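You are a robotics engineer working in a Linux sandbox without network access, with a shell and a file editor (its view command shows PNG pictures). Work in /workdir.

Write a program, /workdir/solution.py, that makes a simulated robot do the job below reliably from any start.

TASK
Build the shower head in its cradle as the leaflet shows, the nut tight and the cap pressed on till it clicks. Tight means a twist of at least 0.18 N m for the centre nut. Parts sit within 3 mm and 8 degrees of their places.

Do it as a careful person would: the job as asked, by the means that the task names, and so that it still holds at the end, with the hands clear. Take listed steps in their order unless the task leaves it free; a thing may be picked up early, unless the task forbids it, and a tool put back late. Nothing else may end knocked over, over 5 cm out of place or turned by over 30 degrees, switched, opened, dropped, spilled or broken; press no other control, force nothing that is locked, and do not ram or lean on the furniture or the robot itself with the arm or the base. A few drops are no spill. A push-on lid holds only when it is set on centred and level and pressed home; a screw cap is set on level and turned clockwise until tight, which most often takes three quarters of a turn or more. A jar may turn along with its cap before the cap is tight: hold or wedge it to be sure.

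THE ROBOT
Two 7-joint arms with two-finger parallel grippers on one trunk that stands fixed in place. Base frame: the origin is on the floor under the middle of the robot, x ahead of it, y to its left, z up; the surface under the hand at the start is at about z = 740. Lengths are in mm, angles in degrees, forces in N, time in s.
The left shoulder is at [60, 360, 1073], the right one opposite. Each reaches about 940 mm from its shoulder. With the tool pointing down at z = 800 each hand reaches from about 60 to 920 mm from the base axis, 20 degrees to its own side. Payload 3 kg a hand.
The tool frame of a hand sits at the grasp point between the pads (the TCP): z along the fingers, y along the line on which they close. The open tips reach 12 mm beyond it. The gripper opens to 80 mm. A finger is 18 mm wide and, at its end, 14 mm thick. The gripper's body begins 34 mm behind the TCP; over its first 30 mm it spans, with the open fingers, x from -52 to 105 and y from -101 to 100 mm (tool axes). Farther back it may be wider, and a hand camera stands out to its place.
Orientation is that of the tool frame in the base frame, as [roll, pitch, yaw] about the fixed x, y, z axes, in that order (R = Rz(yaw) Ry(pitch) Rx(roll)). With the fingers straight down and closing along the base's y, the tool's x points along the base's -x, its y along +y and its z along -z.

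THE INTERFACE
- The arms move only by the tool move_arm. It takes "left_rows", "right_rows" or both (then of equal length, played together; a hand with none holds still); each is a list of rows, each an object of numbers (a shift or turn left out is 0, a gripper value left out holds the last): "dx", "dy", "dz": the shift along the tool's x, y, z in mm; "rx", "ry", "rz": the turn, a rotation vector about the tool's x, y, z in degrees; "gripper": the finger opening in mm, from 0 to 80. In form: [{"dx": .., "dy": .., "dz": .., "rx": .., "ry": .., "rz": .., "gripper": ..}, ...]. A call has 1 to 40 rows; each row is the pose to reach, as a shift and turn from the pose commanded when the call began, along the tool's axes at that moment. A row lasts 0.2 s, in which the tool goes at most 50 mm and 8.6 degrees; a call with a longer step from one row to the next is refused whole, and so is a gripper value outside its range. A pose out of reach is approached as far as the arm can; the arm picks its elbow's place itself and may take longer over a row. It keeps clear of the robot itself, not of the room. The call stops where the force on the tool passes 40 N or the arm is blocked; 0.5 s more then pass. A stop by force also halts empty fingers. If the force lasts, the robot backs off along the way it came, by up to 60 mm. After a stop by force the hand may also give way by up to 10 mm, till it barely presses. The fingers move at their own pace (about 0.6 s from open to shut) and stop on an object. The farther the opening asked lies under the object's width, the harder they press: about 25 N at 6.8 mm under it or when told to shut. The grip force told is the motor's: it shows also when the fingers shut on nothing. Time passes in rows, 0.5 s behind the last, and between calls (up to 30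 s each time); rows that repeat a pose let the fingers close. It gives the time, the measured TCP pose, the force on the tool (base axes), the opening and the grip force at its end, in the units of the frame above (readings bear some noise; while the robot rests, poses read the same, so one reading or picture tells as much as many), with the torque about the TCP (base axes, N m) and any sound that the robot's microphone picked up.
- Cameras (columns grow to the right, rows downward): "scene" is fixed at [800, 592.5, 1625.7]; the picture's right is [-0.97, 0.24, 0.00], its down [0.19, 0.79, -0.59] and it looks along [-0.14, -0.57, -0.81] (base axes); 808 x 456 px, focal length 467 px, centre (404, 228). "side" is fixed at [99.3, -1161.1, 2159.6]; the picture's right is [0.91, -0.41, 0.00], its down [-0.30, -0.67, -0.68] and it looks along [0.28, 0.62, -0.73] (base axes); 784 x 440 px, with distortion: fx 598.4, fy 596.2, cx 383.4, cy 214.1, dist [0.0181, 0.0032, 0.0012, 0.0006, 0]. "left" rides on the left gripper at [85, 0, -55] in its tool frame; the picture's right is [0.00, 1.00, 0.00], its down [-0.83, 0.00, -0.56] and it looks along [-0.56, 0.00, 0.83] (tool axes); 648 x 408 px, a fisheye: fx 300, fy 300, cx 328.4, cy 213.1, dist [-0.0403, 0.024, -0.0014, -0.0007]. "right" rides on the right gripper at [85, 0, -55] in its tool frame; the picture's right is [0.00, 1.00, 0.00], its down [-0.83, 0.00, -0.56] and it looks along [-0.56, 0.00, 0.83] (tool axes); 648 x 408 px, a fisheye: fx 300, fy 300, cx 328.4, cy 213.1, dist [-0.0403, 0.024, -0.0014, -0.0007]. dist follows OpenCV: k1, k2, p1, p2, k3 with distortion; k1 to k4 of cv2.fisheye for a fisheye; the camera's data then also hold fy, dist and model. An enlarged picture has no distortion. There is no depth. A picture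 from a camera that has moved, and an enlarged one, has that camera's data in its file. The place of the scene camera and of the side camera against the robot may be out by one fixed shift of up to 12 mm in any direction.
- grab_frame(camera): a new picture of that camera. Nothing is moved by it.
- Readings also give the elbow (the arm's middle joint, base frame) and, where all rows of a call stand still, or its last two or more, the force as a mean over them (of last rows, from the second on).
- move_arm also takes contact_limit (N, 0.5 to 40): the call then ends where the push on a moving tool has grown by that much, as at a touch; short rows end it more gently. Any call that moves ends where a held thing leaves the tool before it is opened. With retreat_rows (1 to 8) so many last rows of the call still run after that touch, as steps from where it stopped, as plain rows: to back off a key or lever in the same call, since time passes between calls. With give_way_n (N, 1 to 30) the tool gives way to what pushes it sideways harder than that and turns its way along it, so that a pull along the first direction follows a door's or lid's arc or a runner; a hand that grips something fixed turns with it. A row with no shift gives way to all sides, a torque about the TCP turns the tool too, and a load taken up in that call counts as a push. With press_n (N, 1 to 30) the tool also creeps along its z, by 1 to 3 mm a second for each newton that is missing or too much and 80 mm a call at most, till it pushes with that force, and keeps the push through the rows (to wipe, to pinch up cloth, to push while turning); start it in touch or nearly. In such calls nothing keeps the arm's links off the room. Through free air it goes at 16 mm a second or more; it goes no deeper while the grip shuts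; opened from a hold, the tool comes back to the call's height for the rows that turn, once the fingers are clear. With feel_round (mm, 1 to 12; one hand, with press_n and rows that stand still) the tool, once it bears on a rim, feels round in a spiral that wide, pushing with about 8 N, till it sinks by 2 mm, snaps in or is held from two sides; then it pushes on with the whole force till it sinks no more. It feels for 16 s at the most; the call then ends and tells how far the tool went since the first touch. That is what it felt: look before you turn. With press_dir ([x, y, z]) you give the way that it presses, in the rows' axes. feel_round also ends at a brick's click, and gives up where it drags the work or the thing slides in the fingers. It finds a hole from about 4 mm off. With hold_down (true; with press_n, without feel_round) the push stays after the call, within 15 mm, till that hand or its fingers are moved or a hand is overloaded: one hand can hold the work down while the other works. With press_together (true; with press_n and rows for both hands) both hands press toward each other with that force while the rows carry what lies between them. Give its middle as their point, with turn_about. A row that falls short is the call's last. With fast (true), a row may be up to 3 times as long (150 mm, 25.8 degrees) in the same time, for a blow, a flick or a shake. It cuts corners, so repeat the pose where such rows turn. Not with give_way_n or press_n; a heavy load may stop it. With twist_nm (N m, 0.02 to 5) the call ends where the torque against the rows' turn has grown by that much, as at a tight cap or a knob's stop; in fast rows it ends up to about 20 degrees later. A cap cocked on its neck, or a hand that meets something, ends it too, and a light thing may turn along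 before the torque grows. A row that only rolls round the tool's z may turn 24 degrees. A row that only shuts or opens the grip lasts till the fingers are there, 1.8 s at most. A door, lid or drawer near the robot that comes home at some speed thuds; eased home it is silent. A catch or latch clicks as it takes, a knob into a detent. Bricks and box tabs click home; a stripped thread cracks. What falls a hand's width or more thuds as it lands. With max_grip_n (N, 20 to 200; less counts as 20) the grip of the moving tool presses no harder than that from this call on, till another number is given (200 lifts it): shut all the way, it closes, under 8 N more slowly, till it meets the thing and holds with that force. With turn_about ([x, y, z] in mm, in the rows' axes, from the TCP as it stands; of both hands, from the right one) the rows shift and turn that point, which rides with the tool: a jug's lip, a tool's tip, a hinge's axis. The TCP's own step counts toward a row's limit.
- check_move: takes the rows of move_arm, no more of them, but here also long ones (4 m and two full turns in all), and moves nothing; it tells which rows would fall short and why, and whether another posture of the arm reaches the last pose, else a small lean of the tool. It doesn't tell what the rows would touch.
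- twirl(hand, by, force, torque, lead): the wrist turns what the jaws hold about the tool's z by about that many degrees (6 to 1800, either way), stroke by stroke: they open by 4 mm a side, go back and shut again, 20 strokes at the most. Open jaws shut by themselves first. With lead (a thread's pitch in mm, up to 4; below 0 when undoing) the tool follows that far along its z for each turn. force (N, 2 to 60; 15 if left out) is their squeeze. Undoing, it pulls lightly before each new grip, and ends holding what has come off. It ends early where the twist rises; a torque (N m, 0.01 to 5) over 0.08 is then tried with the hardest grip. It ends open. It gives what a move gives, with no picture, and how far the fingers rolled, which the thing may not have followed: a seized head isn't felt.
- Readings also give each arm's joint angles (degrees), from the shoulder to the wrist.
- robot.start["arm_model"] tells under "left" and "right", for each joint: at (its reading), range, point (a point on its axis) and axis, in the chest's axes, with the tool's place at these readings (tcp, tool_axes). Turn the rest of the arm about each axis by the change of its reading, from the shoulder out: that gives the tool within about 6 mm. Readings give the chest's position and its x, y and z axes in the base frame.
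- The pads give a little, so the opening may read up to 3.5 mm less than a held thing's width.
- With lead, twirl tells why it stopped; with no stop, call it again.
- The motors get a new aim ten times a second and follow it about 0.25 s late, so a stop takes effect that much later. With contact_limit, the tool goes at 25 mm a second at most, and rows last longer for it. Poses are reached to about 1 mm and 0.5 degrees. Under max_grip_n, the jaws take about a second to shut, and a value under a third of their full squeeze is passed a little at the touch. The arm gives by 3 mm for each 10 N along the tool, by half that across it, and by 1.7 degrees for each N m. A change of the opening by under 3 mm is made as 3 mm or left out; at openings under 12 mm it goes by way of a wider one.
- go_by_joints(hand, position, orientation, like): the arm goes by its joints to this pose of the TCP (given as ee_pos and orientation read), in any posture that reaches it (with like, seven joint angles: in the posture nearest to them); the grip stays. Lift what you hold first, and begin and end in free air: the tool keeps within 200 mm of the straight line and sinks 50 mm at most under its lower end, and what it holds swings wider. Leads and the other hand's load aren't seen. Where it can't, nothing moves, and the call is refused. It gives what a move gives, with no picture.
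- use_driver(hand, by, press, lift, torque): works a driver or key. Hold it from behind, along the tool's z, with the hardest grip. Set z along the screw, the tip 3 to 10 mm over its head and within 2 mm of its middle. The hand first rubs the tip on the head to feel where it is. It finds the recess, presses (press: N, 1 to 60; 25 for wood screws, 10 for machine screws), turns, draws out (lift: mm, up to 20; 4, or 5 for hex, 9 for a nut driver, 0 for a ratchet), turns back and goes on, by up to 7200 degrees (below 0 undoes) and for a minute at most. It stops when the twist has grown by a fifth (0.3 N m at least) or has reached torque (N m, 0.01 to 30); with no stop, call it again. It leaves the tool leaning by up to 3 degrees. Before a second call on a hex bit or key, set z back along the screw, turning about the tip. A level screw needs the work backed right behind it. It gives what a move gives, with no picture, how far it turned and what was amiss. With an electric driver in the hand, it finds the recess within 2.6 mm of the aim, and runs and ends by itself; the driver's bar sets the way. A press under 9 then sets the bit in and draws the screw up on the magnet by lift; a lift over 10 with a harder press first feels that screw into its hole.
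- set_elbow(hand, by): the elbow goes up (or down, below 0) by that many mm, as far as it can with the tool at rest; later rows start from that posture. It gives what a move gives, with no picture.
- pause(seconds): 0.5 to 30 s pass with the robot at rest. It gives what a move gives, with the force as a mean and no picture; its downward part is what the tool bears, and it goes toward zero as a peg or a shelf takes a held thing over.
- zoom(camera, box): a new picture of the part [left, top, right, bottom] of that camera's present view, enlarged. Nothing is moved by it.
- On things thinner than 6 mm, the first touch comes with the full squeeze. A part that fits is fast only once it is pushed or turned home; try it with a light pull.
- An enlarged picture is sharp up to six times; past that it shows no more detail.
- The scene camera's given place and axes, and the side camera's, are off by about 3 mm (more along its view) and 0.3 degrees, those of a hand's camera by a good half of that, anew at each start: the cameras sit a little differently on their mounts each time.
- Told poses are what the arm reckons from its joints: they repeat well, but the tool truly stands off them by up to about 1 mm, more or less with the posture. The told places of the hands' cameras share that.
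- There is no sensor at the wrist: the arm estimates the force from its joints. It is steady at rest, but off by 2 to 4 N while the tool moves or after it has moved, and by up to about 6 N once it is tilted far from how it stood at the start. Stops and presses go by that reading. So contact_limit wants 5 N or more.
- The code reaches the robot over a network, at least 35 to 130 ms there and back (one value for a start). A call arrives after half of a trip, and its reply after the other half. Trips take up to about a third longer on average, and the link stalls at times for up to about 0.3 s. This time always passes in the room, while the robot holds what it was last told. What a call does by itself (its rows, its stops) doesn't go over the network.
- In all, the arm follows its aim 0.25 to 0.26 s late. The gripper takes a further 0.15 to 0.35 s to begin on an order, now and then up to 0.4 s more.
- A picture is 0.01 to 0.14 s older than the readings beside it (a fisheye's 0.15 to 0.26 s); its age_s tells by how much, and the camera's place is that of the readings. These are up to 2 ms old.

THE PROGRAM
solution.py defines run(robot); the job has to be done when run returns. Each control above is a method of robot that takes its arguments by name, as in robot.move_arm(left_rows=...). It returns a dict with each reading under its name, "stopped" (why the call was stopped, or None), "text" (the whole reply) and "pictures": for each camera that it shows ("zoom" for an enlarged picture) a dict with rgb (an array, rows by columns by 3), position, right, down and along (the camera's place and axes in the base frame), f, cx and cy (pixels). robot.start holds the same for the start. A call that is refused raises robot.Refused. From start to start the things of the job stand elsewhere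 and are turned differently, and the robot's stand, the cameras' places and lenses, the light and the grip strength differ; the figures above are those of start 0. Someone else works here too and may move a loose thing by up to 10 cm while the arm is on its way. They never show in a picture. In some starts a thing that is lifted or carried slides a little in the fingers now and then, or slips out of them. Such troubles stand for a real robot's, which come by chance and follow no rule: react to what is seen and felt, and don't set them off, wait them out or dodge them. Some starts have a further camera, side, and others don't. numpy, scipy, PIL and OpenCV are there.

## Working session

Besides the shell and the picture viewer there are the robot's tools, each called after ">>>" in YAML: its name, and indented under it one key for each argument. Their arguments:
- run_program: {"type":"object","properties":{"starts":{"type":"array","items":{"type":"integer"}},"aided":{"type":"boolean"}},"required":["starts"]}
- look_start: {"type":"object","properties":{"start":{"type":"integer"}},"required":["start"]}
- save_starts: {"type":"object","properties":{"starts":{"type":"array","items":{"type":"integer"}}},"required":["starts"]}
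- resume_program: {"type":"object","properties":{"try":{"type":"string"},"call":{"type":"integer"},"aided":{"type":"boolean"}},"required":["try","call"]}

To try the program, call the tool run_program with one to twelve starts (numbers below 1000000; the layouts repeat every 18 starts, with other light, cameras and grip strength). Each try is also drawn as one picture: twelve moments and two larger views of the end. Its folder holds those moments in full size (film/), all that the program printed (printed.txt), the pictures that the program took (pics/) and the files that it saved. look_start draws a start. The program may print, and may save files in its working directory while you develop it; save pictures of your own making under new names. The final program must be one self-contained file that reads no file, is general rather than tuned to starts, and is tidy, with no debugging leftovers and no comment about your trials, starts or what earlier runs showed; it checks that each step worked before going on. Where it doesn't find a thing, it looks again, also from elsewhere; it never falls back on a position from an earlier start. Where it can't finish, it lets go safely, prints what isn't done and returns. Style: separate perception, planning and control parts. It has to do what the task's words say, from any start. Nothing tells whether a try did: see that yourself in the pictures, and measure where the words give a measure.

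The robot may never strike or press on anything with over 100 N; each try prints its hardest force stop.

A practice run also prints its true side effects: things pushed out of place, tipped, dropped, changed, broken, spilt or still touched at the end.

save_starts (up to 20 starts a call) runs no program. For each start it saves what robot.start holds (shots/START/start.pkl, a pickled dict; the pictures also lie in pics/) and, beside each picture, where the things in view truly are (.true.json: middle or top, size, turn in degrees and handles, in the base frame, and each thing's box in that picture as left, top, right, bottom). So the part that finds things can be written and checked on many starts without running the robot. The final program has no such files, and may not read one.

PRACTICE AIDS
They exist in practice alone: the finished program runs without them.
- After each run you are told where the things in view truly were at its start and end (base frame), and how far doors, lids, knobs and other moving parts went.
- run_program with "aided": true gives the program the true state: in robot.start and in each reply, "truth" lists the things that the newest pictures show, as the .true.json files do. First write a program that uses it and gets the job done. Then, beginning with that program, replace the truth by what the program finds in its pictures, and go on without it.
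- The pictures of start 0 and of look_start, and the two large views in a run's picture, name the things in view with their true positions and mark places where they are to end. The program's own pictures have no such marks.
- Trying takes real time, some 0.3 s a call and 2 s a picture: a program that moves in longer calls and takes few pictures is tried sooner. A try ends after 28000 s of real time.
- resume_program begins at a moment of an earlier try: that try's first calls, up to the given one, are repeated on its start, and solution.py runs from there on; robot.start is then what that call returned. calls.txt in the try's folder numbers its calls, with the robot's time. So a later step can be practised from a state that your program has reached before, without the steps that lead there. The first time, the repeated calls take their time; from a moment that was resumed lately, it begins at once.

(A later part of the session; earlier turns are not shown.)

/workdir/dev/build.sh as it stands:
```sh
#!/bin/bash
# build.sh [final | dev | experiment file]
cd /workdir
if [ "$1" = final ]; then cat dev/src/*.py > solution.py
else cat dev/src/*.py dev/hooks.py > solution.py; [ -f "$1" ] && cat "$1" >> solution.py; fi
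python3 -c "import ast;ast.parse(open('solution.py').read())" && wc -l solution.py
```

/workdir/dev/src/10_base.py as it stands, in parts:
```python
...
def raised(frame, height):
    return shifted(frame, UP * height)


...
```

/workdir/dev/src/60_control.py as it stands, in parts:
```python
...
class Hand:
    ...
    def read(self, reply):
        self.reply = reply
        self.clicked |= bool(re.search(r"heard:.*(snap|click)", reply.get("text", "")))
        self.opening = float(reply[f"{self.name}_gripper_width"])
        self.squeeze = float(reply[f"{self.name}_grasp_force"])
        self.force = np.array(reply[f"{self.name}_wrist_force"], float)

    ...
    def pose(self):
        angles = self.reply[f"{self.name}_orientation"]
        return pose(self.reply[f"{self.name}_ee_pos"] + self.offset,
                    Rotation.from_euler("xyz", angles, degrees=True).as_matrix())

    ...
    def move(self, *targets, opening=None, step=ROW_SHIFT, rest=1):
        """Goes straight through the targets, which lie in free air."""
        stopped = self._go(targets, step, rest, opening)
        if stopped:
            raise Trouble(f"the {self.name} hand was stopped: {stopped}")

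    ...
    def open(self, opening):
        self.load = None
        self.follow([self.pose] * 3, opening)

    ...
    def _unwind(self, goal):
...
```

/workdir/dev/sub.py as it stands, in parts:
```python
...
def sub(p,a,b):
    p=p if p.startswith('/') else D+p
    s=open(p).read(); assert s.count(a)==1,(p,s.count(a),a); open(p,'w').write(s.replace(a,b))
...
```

```bash
cd /workdir; cat dev/src/60_control.py
```

```text
# ------------------------------------------------------------------- control

class Trouble(Exception):
    """Something went otherwise than planned."""


class DeadEnd(Trouble):
    """A trouble that another attempt won't mend."""


class Cramped(Trouble):
    """A close look has shown that the fingers have no room round a part."""


class Shortfall(Trouble):
    """The arm didn't get to a pose, at least not from the posture it was in."""


class Hand:
    """One arm with its gripper and camera."""
    ROW_SHIFT, ROW_TURN, MAX_ROWS = 40.0, 8.0, 36
    TOUCH, GRIP = 7.0, 30.0
    EASY_POSTURE = [0, -30, 0, 155, 0, 55, 0]

    def __init__(self, robot, name):
        self.robot, self.name = robot, name
        self.offset = np.zeros(3)   # makes the readings of both arms agree
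        self.load = None            # the held part, with its pose in the tool's frame
        self.clicked = False        # whether something has snapped in since the last grip
        self.least_push = np.inf    # the upward force from which it counts as bearing down
        self.read(robot.start)
        self.lens = robot.start["pictures"][name]
        self.mount = inverse(self.pose) @ camera_frame(self.lens)
        shoulder = np.add(robot.start["chest position"], robot.start["arm_model"][name]["point"][0])
        self.arm = Arm(shoulder)

    def read(self, reply):
        self.reply = reply
        self.clicked |= bool(re.search(r"heard:.*(snap|click)", reply.get("text", "")))
        self.opening = float(reply[f"{self.name}_gripper_width"])
        self.squeeze = float(reply[f"{self.name}_grasp_force"])
        self.force = np.array(reply[f"{self.name}_wrist_force"], float)

    @property
    def pose(self):
        angles = self.reply[f"{self.name}_orientation"]
        return pose(self.reply[f"{self.name}_ee_pos"] + self.offset,
                    Rotation.from_euler("xyz", angles, degrees=True).as_matrix())

    @property
    def held(self):
        return Thing(self.load.model, self.pose @ self.load.pose)

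    # pictures

    def viewpoint(self, point, yaw, lean, distance):
        """The tool pose from which the camera looks straight at a point."""
        rotation = pointing(yaw, lean)
        return pose(point - rotation @ apply(self.mount, distance * UP), rotation)

    def look(self):
        picture = self.robot.grab_frame(camera=self.name)["pictures"][self.name]
        return View(picture, self.pose @ self.mount)

    def zoom(self, point, radius):
        """A picture of what lies within `radius` of a point, enlarged as far as that allows."""
        whole = View(self.lens, self.pose @ self.mount)
        distance = np.linalg.norm(point - whole.eye)
        if radius > 0.6 * distance:
            return self.look()
        ray = (point - whole.eye) / distance
        across = np.cross(whole.frame[:3, 1], ray)
        sides = np.array([across, np.cross(ray, across)])
        sides *= radius / np.linalg.norm(sides, axis=1, keepdims=True)
        pixels = whole.project(point + np.vstack([sides, -sides]))
        middle = np.clip((pixels.min(axis=0) + pixels.max(axis=0)) / 2, 30, whole.size - 30)
        half = np.maximum(np.ptp(pixels, axis=0) / 2, 40)
        box = np.concatenate([np.maximum(middle - half, 0), np.minimum(middle + half, whole.size)])
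        reply = self.robot.zoom(camera=self.name, box=[int(round(edge)) for edge in box])
        return View(reply["pictures"]["zoom"], whole.frame)

    def look_round(self, point, radius, distance, terrain):
        """Pictures of what lies within `radius` of a point, from as many of three sides as the hand gets to."""
        views = []
        for roll in (100, 10, -80):
            yaw = self.arm.neutral_yaw(point) + self.arm.side * roll
            for tool in (self.viewpoint(point, yaw, lean, distance) for lean in (-10, 10, -30)):
                if terrain.admits(self.arm, tool) and terrain.overlap(apply(tool, hand_points(80, 80)), 12) < -15:
                    self.travel(tool, terrain, 80)
                    views.append(self.zoom(point, radius))
                    break
        return views

    def locate(self, thing, spreads, others=(), axes=np.eye(3), view=None):
        """Fits a thing in a picture of this hand, minding what hides it."""
        if view is None:
            middle = apply(thing.pose, RIM * UP) if thing.model is HOUSING else thing.middle
            view = self.zoom(middle, 1.1 * thing.model.radius + 3 + 1.5 * max(spreads[-1][:3]))
        near = [other for other in others if other is not thing
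                and apart(other.pose, thing.pose) < other.model.radius + thing.model.radius + 110]
        return best_fit(view, thing, spreads, [Gripper(self.pose, self.opening), *near], axes)

    # motion

    def follow(self, poses, opening=None, **options):
        """Plays the poses in one call; gives the reason if it was stopped."""
        rows = []
        for target in poses:
            step = inverse(self.pose) @ target
            values = np.concatenate([step[:3, 3], turn_vector(step[:3, :3])])
            row = dict(zip(("dx", "dy", "dz", "rx", "ry", "rz"), np.round(values, 3).tolist()))
            rows.append(row if opening is None else {**row, "gripper": float(opening)})
        try:
            self.read(self.robot.move_arm(**{f"{self.name}_rows": rows}, **options))
        except self.robot.Refused as refusal:
            raise Trouble(f"a move was refused: {refusal}") from refusal
        stopped = self.reply["stopped"]
        if self.load and (self.opening < self.load.model.width / 2 or "left the tool" in str(stopped)):
            name, self.load = self.load.model.name, None
            raise Trouble(f"the {name} slipped out of the {self.name} hand")
        return stopped

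    def _go(self, targets, step, rest, opening=None, **options):
        """Goes through the targets in as few calls as it can; gives the reason if it was stopped."""
        path = [self.pose]
        for target in targets:
            path += self.arm.line(path[-1], target, step, self.ROW_TURN)
        path = path[1:] + [path[-1]] * rest
        while path:
            path[:1] = self.arm.line(self.pose, path[0], step + 5, self.ROW_TURN + 0.5)    # if it has fallen short
            count = 1
            while (count < min(len(path), self.MAX_ROWS)
                   and np.linalg.norm(turn_vector(self.pose[:3, :3].T @ path[count][:3, :3])) < 160):
                count += 1
            stopped = self.follow(path[:count], opening, **options)
            if stopped:
                return stopped
            miss = inverse(self.pose) @ path[count - 1]
            if "out of reach" in self.reply["text"] and (np.linalg.norm(miss[:3, 3]) > 7
                                                         or np.linalg.norm(turn_vector(miss[:3, :3])) > 6):
                raise Shortfall(f"the {self.name} hand fell short of its goal")
            path = path[count:]
        return None

    def move(self, *targets, opening=None, step=ROW_SHIFT, rest=1):
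        """Goes straight through the targets, which lie in free air."""
        stopped = self._go(targets, step, rest, opening)
        if stopped:
            raise Trouble(f"the {self.name} hand was stopped: {stopped}")

    def feel(self, *targets, step=3.0, force=TOUCH):
        """Goes slowly through the targets until it touches something; tells whether it did."""
        return bool(self._go(targets, step, 1, contact_limit=force))

    def lower(self, goal, gain, step=4.0):
        """Lowers the held part to a pose; tells whether it touched something.

        The joints' play changes with each move, so only the share `gain` of the
        sideways miss is made up for.
        """
        held = self.held.pose
        miss = (held - goal)[:3, 3] * [1, 1, 0]
        skew = turn_vector(held[:3, :3] @ goal[:3, :3].T)
        aim = pose(goal[:3, 3] + (1 - gain) * miss, turn((1 - gain) * skew) @ goal[:3, :3])
        return self.feel(aim @ inverse(self.load.pose), step=step)

    def travel(self, goal, terrain, opening=None):
        """Goes over whatever is in the way; if a joint runs out, it starts anew from the parking place."""
        try:
            self._cross(goal, terrain, opening)
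        except Shortfall:
            self.park(terrain.table)
            self._cross(goal, terrain, opening)

    def _cross(self, goal, terrain, opening):
        """A held part is carried low and slowly."""
        points = hand_points(0, max(self.opening, opening or 0))
        if self.load:
            points = np.vstack([points, self.load.surface()])
        route = plan_route(self.arm, self.pose, goal, terrain, points, 35 if self.load else 60)
        self.move(*route, opening=opening, step=22 if self.load else self.ROW_SHIFT, rest=2)

    def screw(self, centre, angle, pitch=0.0):
        """Turns clockwise round a vertical axis, sinking as a thread does."""
        angles = np.linspace(0, angle, math.ceil(abs(angle) / 7.5) + 1)[1:]
        self.move(*[upright(centre - pitch * share / 360 * UP, -share) @ pose(-centre) @ self.pose
                    for share in angles])

    def bear_down(self, force):
        """Presses on what lies just below, and keeps pressing."""
        self.least_push = self.force[2] + 0.55 * force
        self.feel(raised(self.pose, -12), step=0.8)
        self.follow([self.pose] * 10, press_n=force, hold_down=True,
                    press_dir=np.round(self.pose[:3, :3].T @ -UP, 3).tolist())

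    @property
    def bears_down(self):
        return self.force[2] > self.least_push

    def shut(self, force=GRIP):
        self.clicked = False
        self.follow([self.pose] * 2, 0, max_grip_n=force)
        self.follow([self.pose])

    def open(self, opening):
        self.load = None
        self.follow([self.pose] * 3, opening)

    def park(self, table):
        """Goes to the side; the arm winds up little by little as it works, and is unwound there."""
        goal = pose([400, 400 * self.arm.side, table + 280], pointing(0))
        if np.abs(goal - self.pose).max() < 3:
            return
        above = raised(self.pose, max(0, table + 200 - self.pose[2, 3]))
        try:
            self.move(above, above, goal, rest=0)
        except Shortfall:
            if self.pose[2, 3] < table + 170:
                raise
            self._unwind(goal)
        joints = self.reply[f"{self.name}_joint angles"]
        if abs(joints[2]) > 35 or abs(joints[4]) > 90:
            self._unwind(goal)

    def _unwind(self, goal):
        angles = Rotation.from_matrix(goal[:3, :3]).as_euler("xyz", degrees=True)
        try:
            self.read(self.robot.go_by_joints(hand=self.name, position=(goal[:3, 3] - self.offset).tolist(),
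                                              orientation=angles.tolist(), like=self.EASY_POSTURE))
        except self.robot.Refused as refusal:
            if apart(self.pose, goal) > 20:
                raise Trouble(f"the {self.name} arm can't be unwound: {refusal}") from refusal
```

```bash
cd /workdir; cat > /tmp/ed.py <<'EOF'
from sub import sub
sub("dev/src/60_control.py", '''        above = raised(self.pose, max(0, table + 200 - self.pose[2, 3]))
        try:
            self.move(above, above, goal, rest=0)
        except Shortfall:
            if self.pose[2, 3] < table + 170:
                raise
            self._unwind(goal)
''', '''        for tries_left in (2, 1, 0):
            above = raised(self.pose, max(0, table + 200 - self.pose[2, 3]))
            try:
                self.move(above, above, goal, rest=0)
                break
            except Shortfall:
                if self.pose[2, 3] > table + 170:
                    self._unwind(goal)
                    break
                if not tries_left:
                    raise
''')
EOF
cat dev/sub.py; PYTHONPATH=dev python3 /tmp/ed.py; sed -n '/def park/,/def _unwind/p' dev/src/60_control.py
```

```text
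D='/workdir/dev/src/'
def sub(p,a,b):
    p=p if p.startswith('/') else D+p
    s=open(p).read(); assert s.count(a)==1,(p,s.count(a),a); open(p,'w').write(s.replace(a,b))
def cut(p,a,b,new):
    """replace from the start of a up to the start of b (None: end of file)"""
    p=p if p.startswith('/') else D+p
    s=open(p).read(); assert s.count(a)==1,(p,s.count(a),a); i=s.index(a); j=len(s) if b is None else s.index(b,i+1); open(p,'w').write(s[:i]+new+s[j:])
    def park(self, table):
        """Goes to the side; the arm winds up little by little as it works, and is unwound there."""
        goal = pose([400, 400 * self.arm.side, table + 280], pointing(0))
        if np.abs(goal - self.pose).max() < 3:
            return
        above = raised(self.pose, max(0, table + 200 - self.pose[2, 3]))
        try:
            self.move(above, above, goal, rest=0)
        except Shortfall:
            if self.pose[2, 3] < table + 170:
                raise
            self._unwind(goal)
        joints = self.reply[f"{self.name}_joint angles"]
        if abs(joints[2]) > 35 or abs(joints[4]) > 90:
            self._unwind(goal)

    def _unwind(self, goal):Traceback (most recent call last):
  File "/tmp/ed.py", line 2, in <module>
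    sub("dev/src/60_control.py", '''        above = raised(self.pose, max(0, table + 200 - self.pose[2, 3]))
    ~~~^^^^^^^^^^^^^^^^^^^^^^^^^^^^^^^^^^^^^^^^^^^^^^^^^^^^^^^^^^^^^^^^^^^^^^^^^^^^^^^^^^^^^^^^^^^^^^^^^^^^^
            try:
            ^^^^
    ...<15 lines>...
                        raise
                        ^^^^^
    ''')
    ^^^^
  File "/workdir/dev/sub.py", line 4, in sub
    s=open(p).read(); assert s.count(a)==1,(p,s.count(a),a); open(p,'w').write(s.replace(a,b))
      ~~~~^^^
FileNotFoundError: [Errno 2] No such file or directory: '/workdir/dev/src/dev/src/60_control.py'
```

```bash
cd /workdir; cat dev/src/70_job.py
```

```text
# ------------------------------------------------------------------- the job

class Lookout:
    """Takes the pictures from which the world is known."""
    VIEWPOINTS = [(520, 420, -18), (690, 420, -18), (780, 400, 0),      # x, y to the hand's side, lean
                  (780, 130, 0), (690, 130, -18), (520, 130, -18)]
    SHIFTS = [(0, 0), (-45, 70), (-10, -70)]

    def __init__(self, hands):
        self.hands, self.rounds = hands, 0

    def _top_view(self, table, viewpoints):
        """Each round looks from somewhat elsewhere."""
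        ahead, aside = self.SHIFTS[self.rounds % len(self.SHIFTS)]
        self.rounds += 1
        views = []
        for hand in self.hands:
            hand.park(table)
        for hand in self.hands:
            for x, y, lean in viewpoints:
                hand.move(pose([x + ahead, hand.arm.side * y + aside, table + 300], pointing(0, lean)), opening=80)
                views.append(hand.look())
            hand.park(table)
        return TopView(views, table)

    def find_world(self):
        """Finds the housing and calibrates both cameras on it."""
        for viewpoints in (self.VIEWPOINTS[4:5], self.VIEWPOINTS, self.VIEWPOINTS):
            housing = self._top_view(TABLE_GUESS, viewpoints).find_housing()
            if housing:
                break
        else:
            raise Trouble("the housing is nowhere to be seen")
        places = [self._calibrate(hand, housing)[:3, 3] for hand in self.hands]
        for hand, place in zip(self.hands, places):
            hand.offset = np.mean(places, axis=0) - place
        self.rounds = 0
        return World(Thing(HOUSING, pose(np.mean(places, axis=0))))

    @staticmethod
    def _calibrate(hand, housing):
        """Looks at the housing from several sides; gives its pose as this hand sees it."""
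        centre = apply(housing.pose, RIM * UP)
        sightings = []
        for roll, lean, distance in ((80, 0, 260), (100, 0, 190), (0, 0, 190),
                                     (-45, 20, 205), (-45, -22, 175), (-100, 0, 190)):
            tool = hand.viewpoint(centre, hand.arm.neutral_yaw(centre) + hand.arm.side * roll, lean, distance)
            if hand.arm.reaches(tool):
                hand.move(tool, rest=2)
                fit = hand.locate(housing, [(5, 5, 5, 0.3, 0.3, 0), (9, 9, 9, 0.3, 0.3, 0)])
                if fit.support > 0.6:
                    sightings.append((hand.pose, inverse(hand.pose @ hand.mount) @ fit.pose))
        hand.park(housing.pose[2, 3])
        if len(sightings) < 3:
            raise Trouble(f"the {hand.name} camera doesn't show the housing clearly")
        hand.mount, place = calibrate(hand.mount, sightings)
        return place

    def survey(self, world):
        world.update(self._top_view(world.table, self.VIEWPOINTS))


class Fitter:
    """Builds the shower head step by step."""
    ATTEMPTS = 8
    HOVER, HOVER_LARGE = 60, 95
    HOLDING_FORCE = 18
    NUDGES = [(0, 0), (0.7, 0), (-0.8, 0), (0, 0.8), (0, -0.8), (1.5, 0), (-1.5, 0)]

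    def __init__(self, robot):
        self.hands = [Hand(robot, name) for name in ("left", "right")]
        self.arms = [hand.arm for hand in self.hands]
        self.hand = self.hands[0]
        self.lookout = Lookout(self.hands)
        self.world = None
        self.taken = None       # the part that was picked up and not put back, as it lay
        self.steps_done = 0

    def build(self):
        self.world = self.persist(self.lookout.find_world)
        self.survey()
        for step in STEPS:
            self.bring_in(step)
            if step.model is NUT:
                self.persist(self.run_nut_down)
                self.persist(self.tighten_nut)
                try:
                    self.turn_back()
                except Trouble as trouble:
                    print(f"The head may stand a little turned: {trouble}.")
                    self.clear_hands()
            elif step.model is CAP:
                self.persist(self.press_cap)
            self.steps_done += 1

    def persist(self, action, *arguments):
        """Does an action, with a fresh start after a trouble."""
        for _ in range(2):
            try:
                return action(*arguments)
            except Trouble as trouble:
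                self.recover(trouble)
        return action(*arguments)

    def recover(self, trouble):
        if isinstance(trouble, DeadEnd):
            raise trouble
        print(f"Trying again: {trouble}.")
        if isinstance(trouble, Shortfall) and self.hand.load:
            with contextlib.suppress(Trouble):
                self.hand.park(self.world.table)
        self.clear_hands()

    def survey(self):
        self.persist(self.lookout.survey, self.world)

    def use(self, arm):
        """Makes this arm's hand the working one and gets the other out of its way."""
        if self.hand.arm is not arm:
            self.hand.park(self.world.table)
            self.hand = self.other_hand
        return self.hand

    @property
    def other_hand(self):
        return next(hand for hand in self.hands if hand is not self.hand)

    # getting a part into its place

    def bring_in(self, step):
        """Fetches and fits the step's part, until a look into the housing shows it in its place."""
        world = self.world
        for attempt in range(self.ATTEMPTS):
            self.taken = None
            try:
                self.gather()
                self.fetch(step)
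                self.insert(step)
            except Trouble as trouble:
                self.recover(trouble)
            for roll in (0, 45):
                part = self.persist(self.inspect, step, roll)
                if part and self.is_seated(part, step):
                    world.add_fitted(part, step)
                    return
            if part:
                print(f"Trying again: the {step.model.name} lies in the housing, but not in its place.")
                self.retrieve(step.model, part)
            elif self.taken or attempt:
                self.retrieve((self.taken or step).model)
            else:
                self.survey()
        raise DeadEnd(f"the {step.model.name} could not be put in")

    def retrieve(self, model, stray=None):
        """Sets a part that may have gone astray upright on the table again, and surveys the table."""
        world = self.world
        for _ in range(12):
            try:
                stray = stray or self.find_stray(model)
                if stray is None:
                    return
                world.loose = [stray, *(thing for thing in world.loose if thing.model is not model
                                        or np.linalg.norm(thing.middle - stray.middle) > 25)]
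                grasp = plan_grasp(self.arms, stray, world) or plan_clearing(self.arms, [stray], world)
                if grasp is None:
                    raise Trouble(f"the fingers don't get at the {model.name} where it has fallen")
                self.take(grasp)
                self.put_aside()
            except Trouble as trouble:
                self.recover(trouble)
            stray = None
        self.survey()

    def find_stray(self, model):
        """Looks for a part that lies astray, first in and round the housing, then on the table."""
        world = self.world
        stray = self.hunt(model, apply(world.housing.pose, LEDGE * UP), HOUSING.radius + model.radius * model.large)
        if stray:
            return stray
        self.survey()
        places = [thing.middle for thing in world.loose if thing.model is model and not model.large]
        return next(filter(None, (self.hunt(model, place, 14) for place in places)), None)

    def hunt(self, model, centre, reach):
        """The part, if it lies astray within reach of a point."""
        world = self.world
        hand = self.use(min(self.arms, key=lambda arm: np.linalg.norm(centre - arm.shoulder)))
        views = hand.look_round(centre, reach + model.radius + 10, 300 if model.large else 200, world.terrain())
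        if not views:
            return None
        known = world.things(without=[thing for thing in world.loose if thing.model is model])
        terrain = Terrain(world.table, world.fixtures, known)
        rest = functools.partial(terrain.overlap, margin=1)
        part = Hunt(views, model, world.table_tint, known, rest).find(centre, reach)
        return part if part and part.is_astray(world.table) else None

    def gather(self):
        """As long as the seal is loose, it draws out the parts that lie where the fingers hardly get at them."""
        world = self.world
        for _ in range(5):
            grasp, raking = plan_gathering(self.arms, world)
            if grasp is None:
                return
            grasp = self.take(grasp, raking)
            if raking:
                hand, ring = self.hand, grasp.plan.tool @ inverse(grasp.local)
                hand.travel(raised(grasp.plan.tool, POST_TOP), world.terrain())
                self.check_load()
                self.sweep(grasp.plan.part, ring @ inverse(hand.load.pose), grasp.plan.way)
            self.put_aside()
            self.survey()

    def sweep(self, part, start, way):
        """From above its start, the hand goes down behind a part and takes it along the table."""
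        hand = self.hand
        blockers = self.world.things() + ([hand.held] if hand.load else [])
        fit = hand.locate(part, [(2, 2, 0.7, 0.2, 0.2, 0)], blockers)
        if fit.support > 0.55:
            start = shifted(start, (fit.pose - part.pose)[:3, 3] * [1, 1, 0])
        hand.move(raised(start, 90), rest=2)
        if hand.feel(start, step=5) and hand.pose[2, 3] > start[2, 3] + 4:
            raise Trouble(f"the way down behind the {part.model.name} is blocked")
        hand.feel(shifted(start, way), step=4)
        part.pose = shifted(part.pose, way - Sweeper.IDLE * unit(way))
        above = raised(shifted(hand.pose, -5 * unit(way)), 25)
        hand.move(raised(above, -24), above, step=5, rest=0)

    def fetch(self, step):
        """Picks up the step's part, with a second choice if the first turns out to be hemmed in."""
        try:
            self.take(self.choose(step), fitting(step, self.world))
        except Cramped:
            self.take(self.choose(step), fitting(step, self.world))

    def choose(self, step):
        """A grasp for the step's part; first it is got free, and what hides it is put aside."""
        world, moved, looks = self.world, [], 0
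        while looks < 4 and len(moved) < 6:
            parts = [thing for thing in world.loose if thing.model is step.model]
            purpose = fitting(step, world)
            grasp = cheapest(plan_grasp(self.arms, part, world, purpose) for part in parts if not world.covering(part))
            if grasp:
                return grasp
            if push := plan_push(self.arms, parts, world):
                moved.append(step.model)
                self.use(push.arm).travel(raised(push.tool, POST_TOP), world.terrain(), 80)
                self.sweep(push.part, push.tool, push.way)
            elif (parts or looks) and (grasp := plan_clearing(self.arms, parts, world, moved)):
                moved.append(grasp.part.model)
                self.take(grasp)
                self.put_aside()
            else:
                looks += 1
            self.survey()
        raise DeadEnd(f"the {step.model.name} is nowhere to be {'reached' if parts else 'seen'}")

    def take(self, grasp, purpose=None):
        """Picks a part up, after a close look from above; gives the grasp that was used."""
        world, part, model = self.world, grasp.part, grasp.part.model
        spreads = ([(3, 3, 3, 2, 2, 3), (7, 7, 5, 4, 4, 5)] if model.large else
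                   [(2, 2, 0.7, 0.2, 0.2, 0), (6, 6, 0.7, 0.2, 0.2, 0)])
        for _ in range(3):
            hand = self.use(grasp.arm)
            world.tried.append(grasp)
            hand.travel(raised(grasp.tool, self.HOVER_LARGE if model.large else self.HOVER),
                        world.terrain(), grasp.opening)
            fit = hand.locate(part, spreads, world.things())
            if fit.support > 0.55:
                part.pose = fit.pose
            elif not part.tipped:
                world.missed.append(part)
                raise Trouble(f"the {model.name} isn't where it was seen")
            if world.terrain(without=[part]).clearance(apply(grasp.tool, hand_points(grasp.width, grasp.opening))):
                break
            world.tried.pop()
            grasp = plan_grasp(self.arms, part, world, purpose)
            if grasp is None:
                raise Cramped(f"the fingers have no room round the {model.name}")
        else:
            raise Trouble(f"there is no clear way to the {model.name}")
        near = shifted(grasp.tool, 8 * (UP if part.tipped else part.pose[:3, 2]))
        hand.move(raised(near, 20), step=20)
        if hand.feel(raised(near, 17), near, grasp.tool, step=4) and hand.pose[2, 3] > grasp.tool[2, 3] + 2:
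            raise Trouble(f"the fingers met something over the {model.name}")
        load = Thing(model, inverse(hand.pose) @ part.pose)
        hand.shut()
        if not -3.6 < hand.opening - grasp.width < 1.5:
            raise Trouble(f"the fingers didn't close on the {model.name}")
        hand.load, self.taken = load, part
        world.loose.remove(part)
        hand.move(raised(hand.pose, 15), step=5, rest=0)
        return grasp

    def check_load(self):
        if not self.measure_load():
            raise Trouble(f"the {self.hand.load.model.name} sits askew in the fingers")

    def measure_load(self):
        """Looks how the part sits in the fingers; tells whether it was found there."""
        hand, model = self.hand, self.hand.load.model
        across, axis = hand.pose[:3, 1], hand.held.pose[:3, 2]
        ahead = np.cross(across, axis) / np.linalg.norm(np.cross(across, axis))
        axes = np.column_stack([ahead, np.cross(axis, ahead), axis])
        spin = bool(model.sixfold)
        spreads = ([(3, 1, 2.5, 2, 1.5, 0), (8, 2, 8, 6, 5, 0)] if model.by_wall else
                   [(1.2, 1, 0.7, 0.5, 1, 2 * spin), (3, 1, 3, 1.5, 8, 5 * spin)])
        fit = hand.locate(hand.held, spreads, self.world.things(), axes)
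        if fit.support > 0.55:
            hand.load.pose = inverse(hand.pose) @ fit.pose
        return fit.support > 0.55

    def sighted_seat(self, step):
        """The seat as this hand sees it now, by the part of the assembly that shows it best."""
        world, hand = self.world, self.hand
        base = world.part(NUT) or world.part(FACE) or world.part(CARRIER) or world.housing
        seat = world.seat(step)
        if step.model.sixfold:      # the held disc hides the rest
            return seat
        fit = hand.locate(base, [(1, 1, 0.6, 0.1, 0.1, 1.5 * bool(base.model.sixfold))], [*world.things(), hand.held])
        if fit.support < 0.6 or fit.count < 50:
            return seat
        return upright(fit.pose[:3, 3], yaw_of(fit.pose)) @ inverse(base.pose) @ seat

    def insert(self, step):
        """Lowers the held part into its place, trying a little to each side where it catches."""
        world, hand = self.world, self.hand
        terrain = world.terrain()
        release = plan_release(hand.arm, hand.load, world.seat(step), terrain, step.drop + 2)
        if release is None:
            raise Trouble(f"there is no room for the fingers to put the {step.model.name} in")
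        poise = raised(turned(world.seat(step), release.yaw), step.poise - step.seat)
        hand.travel(poise @ inverse(hand.load.pose), terrain)
        for nudge in self.NUDGES:
            self.check_load()
            yaws = [release.yaw] if step.model.sixfold else release.yaw + np.array([0, -2, 2, -4, 4])
            release = plan_release(hand.arm, hand.load, world.seat(step), terrain, step.drop + 2, yaws=yaws)
            if release is None:
                raise Trouble(f"the {step.model.name} has slid too far in the fingers")
            facing = upright((0, 0, 0), hand.arm.yaw(hand.pose))
            seat = shifted(turned(self.sighted_seat(step), release.yaw), apply(facing, (*nudge, 0)))
            if self.lower_onto(seat, step, max(release.drop + 0.3, step.proud)):
                break
            hand.move(raised(hand.pose, step.poise + world.table - hand.held.pose[2, 3]), step=8, rest=2)
        else:
            raise Trouble(f"the {step.model.name} catches on its way in")
        if step.model is NUT:
            hand.screw(hand.held.middle, hand.arm.roll(hand.pose) + Arm.STROKE, THREAD_PITCH)
        hand.open(step.model.width + SLACK)
        hand.move(raised(hand.pose, 25), step=8, rest=0)

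    def lower_onto(self, seat, step, height):
        """Centres the held part just over its guide and lowers it; tells whether it got down to the height."""
        hand = self.hand
        over_guide = raised(seat, step.guide + 1.8 - step.seat)
        hand.move(raised(seat, step.poise - 1 - step.seat) @ inverse(hand.load.pose), rest=0)
        touched = hand.lower(raised(over_guide, 4), 0.6, step=5)
        for _ in range(4):
            touched = touched or hand.lower(over_guide, 0.6)
            if touched or apart(hand.held.pose, seat) < 0.35:
                break
        if not touched:
            hand.lower(raised(seat, height - 2 * bool(step.proud)), 0.3, step=3)
        return hand.held.pose[2, 3] < seat[2, 3] + height + 1.6

    def put_aside(self):
        """Sets the held part down on a bare spot of the table."""
        world, hand = self.world, self.hand
        spot = plan_parking(hand.arm, hand.load, hand.pose[:3, 3], world)
        if spot is None:
            spot = self.taken.pose
        hand.travel(raised(spot, 30) @ inverse(hand.load.pose), world.terrain())
        self.measure_load()
        hand.move(raised(spot, 20) @ inverse(hand.load.pose))
        hand.feel(raised(spot, 0.3) @ inverse(hand.load.pose))
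        world.loose.append(hand.held)
        hand.open(hand.load.model.width + SLACK)
        hand.move(raised(hand.pose, 30), step=10, rest=0)
        self.taken = None

    def let_go(self):
        """Sets down what is held and lifts the hand clear."""
        hand = self.hand
        with contextlib.suppress(Trouble):
            if hand.load:
                self.put_aside()
        with contextlib.suppress(Trouble):
            if hand.load or hand.opening > 3 and hand.squeeze > 8:
                hand.open(min(hand.opening + 8, 80))
        with contextlib.suppress(Trouble):
            hand.move(raised(hand.pose, max(0, self.world.table + 160 - hand.pose[2, 3])), step=15, rest=0)

    def look_down(self, roll=0):
        """A close picture of the whole housing, with the wrist rolled by about so much toward its middle."""
        centre = apply(self.world.housing.pose, RIM * UP)
        present = self.hand.arm.roll(self.hand.pose)
        rolls = sorted(range(-110, 111, 10), key=lambda other: abs(other - present + math.copysign(roll, present)))
        for hand, roll in itertools.product((self.hand, self.other_hand), rolls):
            tool = hand.viewpoint(centre, hand.arm.neutral_yaw(centre) + roll, 0, 190)
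            if hand.arm.reaches(tool):
                self.use(hand.arm).travel(tool, self.world.terrain(), 80)
                return hand.zoom(centre, 92)
        raise DeadEnd("the housing stands out of reach")

    def inspect(self, step, roll):
        """Looks into the housing; gives the step's part if it is there."""
        view = self.look_down(roll)
        world, hand = self.world, self.hand
        part = Thing(step.model, raised(world.seat(step), step.proud))
        for base in (world.housing, world.part(FACE) or world.part(CARRIER)):
            if base:
                spreads = [(1, 1, 0.5, 0.1, 0.1, 1.5 * bool(base.model.sixfold))]
                fit = hand.locate(base, spreads, [*world.things(), part], view=view)
                if fit.support > 0.6 and fit.count > 50:
                    if base is world.housing:
                        world.move_housing(fit.pose[:3, 3])
                    else:
                        base.pose = upright([*fit.pose[:2, 3], base.pose[2, 3]], yaw_of(fit.pose))
        part.pose = raised(world.seat(step), step.proud)
        spin = bool(step.model.sixfold)
        fit = hand.locate(part, [(0.7, 0.7, 1.5, 1, 1, 2 * spin), (3, 3, 6, 6, 6, 6 * spin)], world.things(),
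                          view=view if step.model.large else None)
        return Thing(step.model, fit.pose) if fit.support > 0.63 else None

    def is_seated(self, part, step):
        seat, model = self.world.seat(step), step.model
        rise = part.pose[2, 3] - seat[2, 3]
        return (apart(part.pose, seat) < 2.2 and -2.5 < rise < step.proud + (2 if model.large else 2.9)
                and tilt_of(part.pose) < (1.5 if model.large else 5)
                and (not model.sixfold or abs(wrap(yaw_of(part.pose) - yaw_of(seat), 60)) < 5))

    # the nut and the cap

    def nut_gap(self):
        """Looks how far the nut still is from its seat."""
        nut = self.world.part(NUT)
        fit = self.hand.locate(nut, [(0.6, 0.6, 1.2, 0.3, 0.3, 0), (1, 1, 3, 0.3, 0.3, 0)], self.world.things())
        if fit.support < 0.6:
            raise Trouble("the nut doesn't show on its thread")
        nut.pose = pose(fit.pose[:3, 3])
        return nut.pose[2, 3] - self.world.table - SHOULDER

    def surround(self, part, yaw):
        """Brings the open fingers round a part of the assembly."""
        hand, opening = self.hand, part.model.width + SLACK
        grip = pose(part.pose[:3, 3]) @ grip_pose(part.model, yaw, 0)
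        if apart(hand.pose, grip) < 5 and abs(hand.pose[2, 3] - grip[2, 3]) < 5:
            hand.move(grip, rest=2)
            return
        hand.travel(raised(grip, 25), self.world.terrain(), opening)
        if hand.feel(grip, step=4) and hand.pose[2, 3] > grip[2, 3] + 2:
            raise Trouble(f"the fingers met something over the {part.model.name}")

    def run_nut_down(self):
        """Long strokes while the nut runs freely."""
        hand, nut = self.hand, self.world.part(NUT)
        for _ in range(12):
            self.surround(nut, hand.arm.neutral_yaw(nut.middle) + Arm.STROKE)
            angle = min(2 * Arm.STROKE, (self.nut_gap() - 1.4) * 360 / THREAD_PITCH)
            if angle < 60:
                return
            hand.shut()
            hand.screw(nut.middle, angle, THREAD_PITCH)
            hand.open(NUT.width + SLACK)
            nut.pose = raised(nut.pose, -angle * THREAD_PITCH / 360)
        raise Trouble("the nut doesn't run down its thread")

    def tighten_nut(self):
        """Short strokes, with the other hand holding the work, until the fingers slip over the nut's corners."""
        world, hand, holder = self.world, self.hand, self.other_hand
        nut, holding = world.part(NUT), plan_holding(holder.arm, world)
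        if holding is None:
            raise Trouble("the housing can't be held against the nut")
        start = holding.yaw + 180 * holder.arm.side + 24
        self.surround(nut, start)
        gap = self.nut_gap()
        holder.move(*holding.approach, opening=0)
        holder.move(holding.tool, step=10, rest=2)
        holder.bear_down(self.HOLDING_FORCE)
        slips = 0
        for stroke in range(1, 25):
            slips = slips + 1 if self.short_stroke(nut) else 0
            if slips == 3:
                break
            nut.pose[2, 3] = world.table + SHOULDER + max(gap - stroke * 48 * THREAD_PITCH / 360, 0)
            self.surround(nut, start)
        holder.move(raised(holder.pose, 12), step=6, rest=0)
        holder.move(*holding.approach[::-1])
        holder.park(world.table)
        hand.move(raised(hand.pose, 25), step=8, rest=2)
        if slips < 3 or self.nut_gap() > 1.5:
            raise Trouble("the nut doesn't come tight")

    def short_stroke(self, nut):
        """Turns the nut by 48 degrees; tells whether its corners pushed the fingers apart instead."""
        hand, holder, openings = self.hand, self.other_hand, []
        hand.shut()
        for _ in range(6):
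            holder.read(hand.reply)
            if not holder.bears_down:
                raise Trouble("the other hand doesn't hold the housing")
            hand.screw(nut.middle, 8)
            openings.append(hand.opening)
        hand.open(NUT.width + SLACK)
        return np.ptp(openings) > 0.35

    def head_turn(self):
        """Looks how far the head has turned along with the nut, which is clockwise."""
        face, view = self.world.part(FACE), self.look_down()
        fit = max((self.hand.locate(Thing(FACE, turned(face.pose, angle)), [(1, 1, 0.5, 0.1, 0.1, 5)],
                                    [self.world.part(NUT)], view=view) for angle in range(0, 60, 15)),
                  key=lambda fit: fit.support)
        if fit.support < 0.55:
            raise Trouble("the spray face doesn't show clearly")
        face.pose = upright([*fit.pose[:2, 3], face.pose[2, 3]], yaw_of(fit.pose))
        return wrap(-yaw_of(face.pose) - 20, 60) + 20

    def turn_back(self):
        """Sets the head straight in its cradle again, by the face's hub."""
        face = self.world.part(FACE)
        for go in range(5):
            angle = self.head_turn()
            if abs(angle) < 1.3 + 0.4 * go:
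                return
            hand = self.hand
            neutral = hand.arm.neutral_yaw(face.middle)
            self.surround(face, neutral + wrap(yaw_of(face.pose) - neutral, 60))    # between the pods
            hand.shut(2 * hand.GRIP)
            hand.screw(face.middle, -np.clip(angle + 0.7 * np.sign(angle), -12, 12))
            hand.open(FACE.width + 4)     # any wider, and the fingers may jam against the pods
            hand.move(raised(hand.pose, 25), step=8, rest=0)
        raise Trouble("the head doesn't come straight in its cradle")

    def press_cap(self):
        """Presses the cap with the shut fingers, ever harder until it has clicked."""
        world, hand = self.world, self.hand
        cap = world.part(CAP)
        rotation = pointing(hand.arm.neutral_yaw(cap.middle) + np.clip(hand.arm.roll(hand.pose), -110, 110))
        for force in (22, 29, 35):
            top = pose(apply(cap.pose, (CAP.height + 12) * UP), rotation)
            hand.travel(raised(top, 12), world.terrain(), 0)
            hand.feel(raised(top, -18), step=1.3, force=force)
            hand.move(raised(top, 25), step=10, rest=0)
            if hand.clicked:
                return
        raise Trouble("the cap didn't click")

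    def clear_hands(self):
        if self.world:
            self.let_go()
        for hand in (self.hand, self.other_hand):
            with contextlib.suppress(Trouble):
                hand.park(self.world.table if self.world else TABLE_GUESS)


def run(robot):
    fitter = Fitter(robot)
    try:
        fitter.build()
        print("The shower head is built.")
    except Trouble as trouble:
        undone = ", ".join(step.model.name for step in STEPS[fitter.steps_done:])
        print(f"Stopped: {trouble}. Not done: {undone}.")
    finally:
        fitter.clear_hands()
```

```bash
cd /workdir; sed -i 's#"dev/src/60_control.py"#"60_control.py"#' /tmp/ed.py; PYTHONPATH=dev python3 /tmp/ed.py; sed -n '/def park/,/def _unwind/p' dev/src/60_control.py; dev/build.sh final; awk 'length>120 {print FILENAME": "FNR": "length}' solution.py; python3 -m pyflakes solution.py 2>&1 | head; python3 - <<'EOF'
import ast,re,collections
src=open('/workdir/solution.py').read()
t=ast.parse(src)
names=set()
for n in ast.walk(t):
    if isinstance(n,(ast.FunctionDef,ast.ClassDef)): names.add(n.name)
    if isinstance(n,ast.Name) and isinstance(n.ctx,ast.Store): names.add(n.id)
    if isinstance(n,ast.Attribute) and isinstance(n.ctx,ast.Store): names.add(n.attr)
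    if isinstance(n,ast.alias): names.add((n.asname or n.name).split('.')[0])
    if isinstance(n,ast.arg): names.add(n.arg)
for k in sorted(names):
    if len(re.findall(r'\b'+re.escape(k)+r'\b',src))<2: print('once:',k)
EOF
grep -n "open(\|print(\|truth\|debug\|pickle" solution.py | grep -v "hand.open\|def open"
```

```text
    def park(self, table):
        """Goes to the side; the arm winds up little by little as it works, and is unwound there."""
        goal = pose([400, 400 * self.arm.side, table + 280], pointing(0))
        if np.abs(goal - self.pose).max() < 3:
            return
        for tries_left in (2, 1, 0):
            above = raised(self.pose, max(0, table + 200 - self.pose[2, 3]))
            try:
                self.move(above, above, goal, rest=0)
                break
            except Shortfall:
                if self.pose[2, 3] > table + 170:
                    self._unwind(goal)
                    break
                if not tries_left:
                    raise
        joints = self.reply[f"{self.name}_joint angles"]
        if abs(joints[2]) > 35 or abs(joints[4]) > 90:
            self._unwind(goal)

    def _unwind(self, goal):
2243 solution.py
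python3.13: No module named pyflakes
once: __post_init__
611:            pixels, weights = self._footprint(view, 0)
616:    def _footprint(self, view, height):
630:                pixels, weights = self._footprint(view, height)
1768:                    print(f"The head may stand a little turned: {trouble}.")
1786:        print(f"Trying again: {trouble}.")
1825:                print(f"Trying again: the {step.model.name} lies in the housing, but not in its place.")
2238:        print("The shower head is built.")
2241:        print(f"Stopped: {trouble}. Not done: {undone}.")
```

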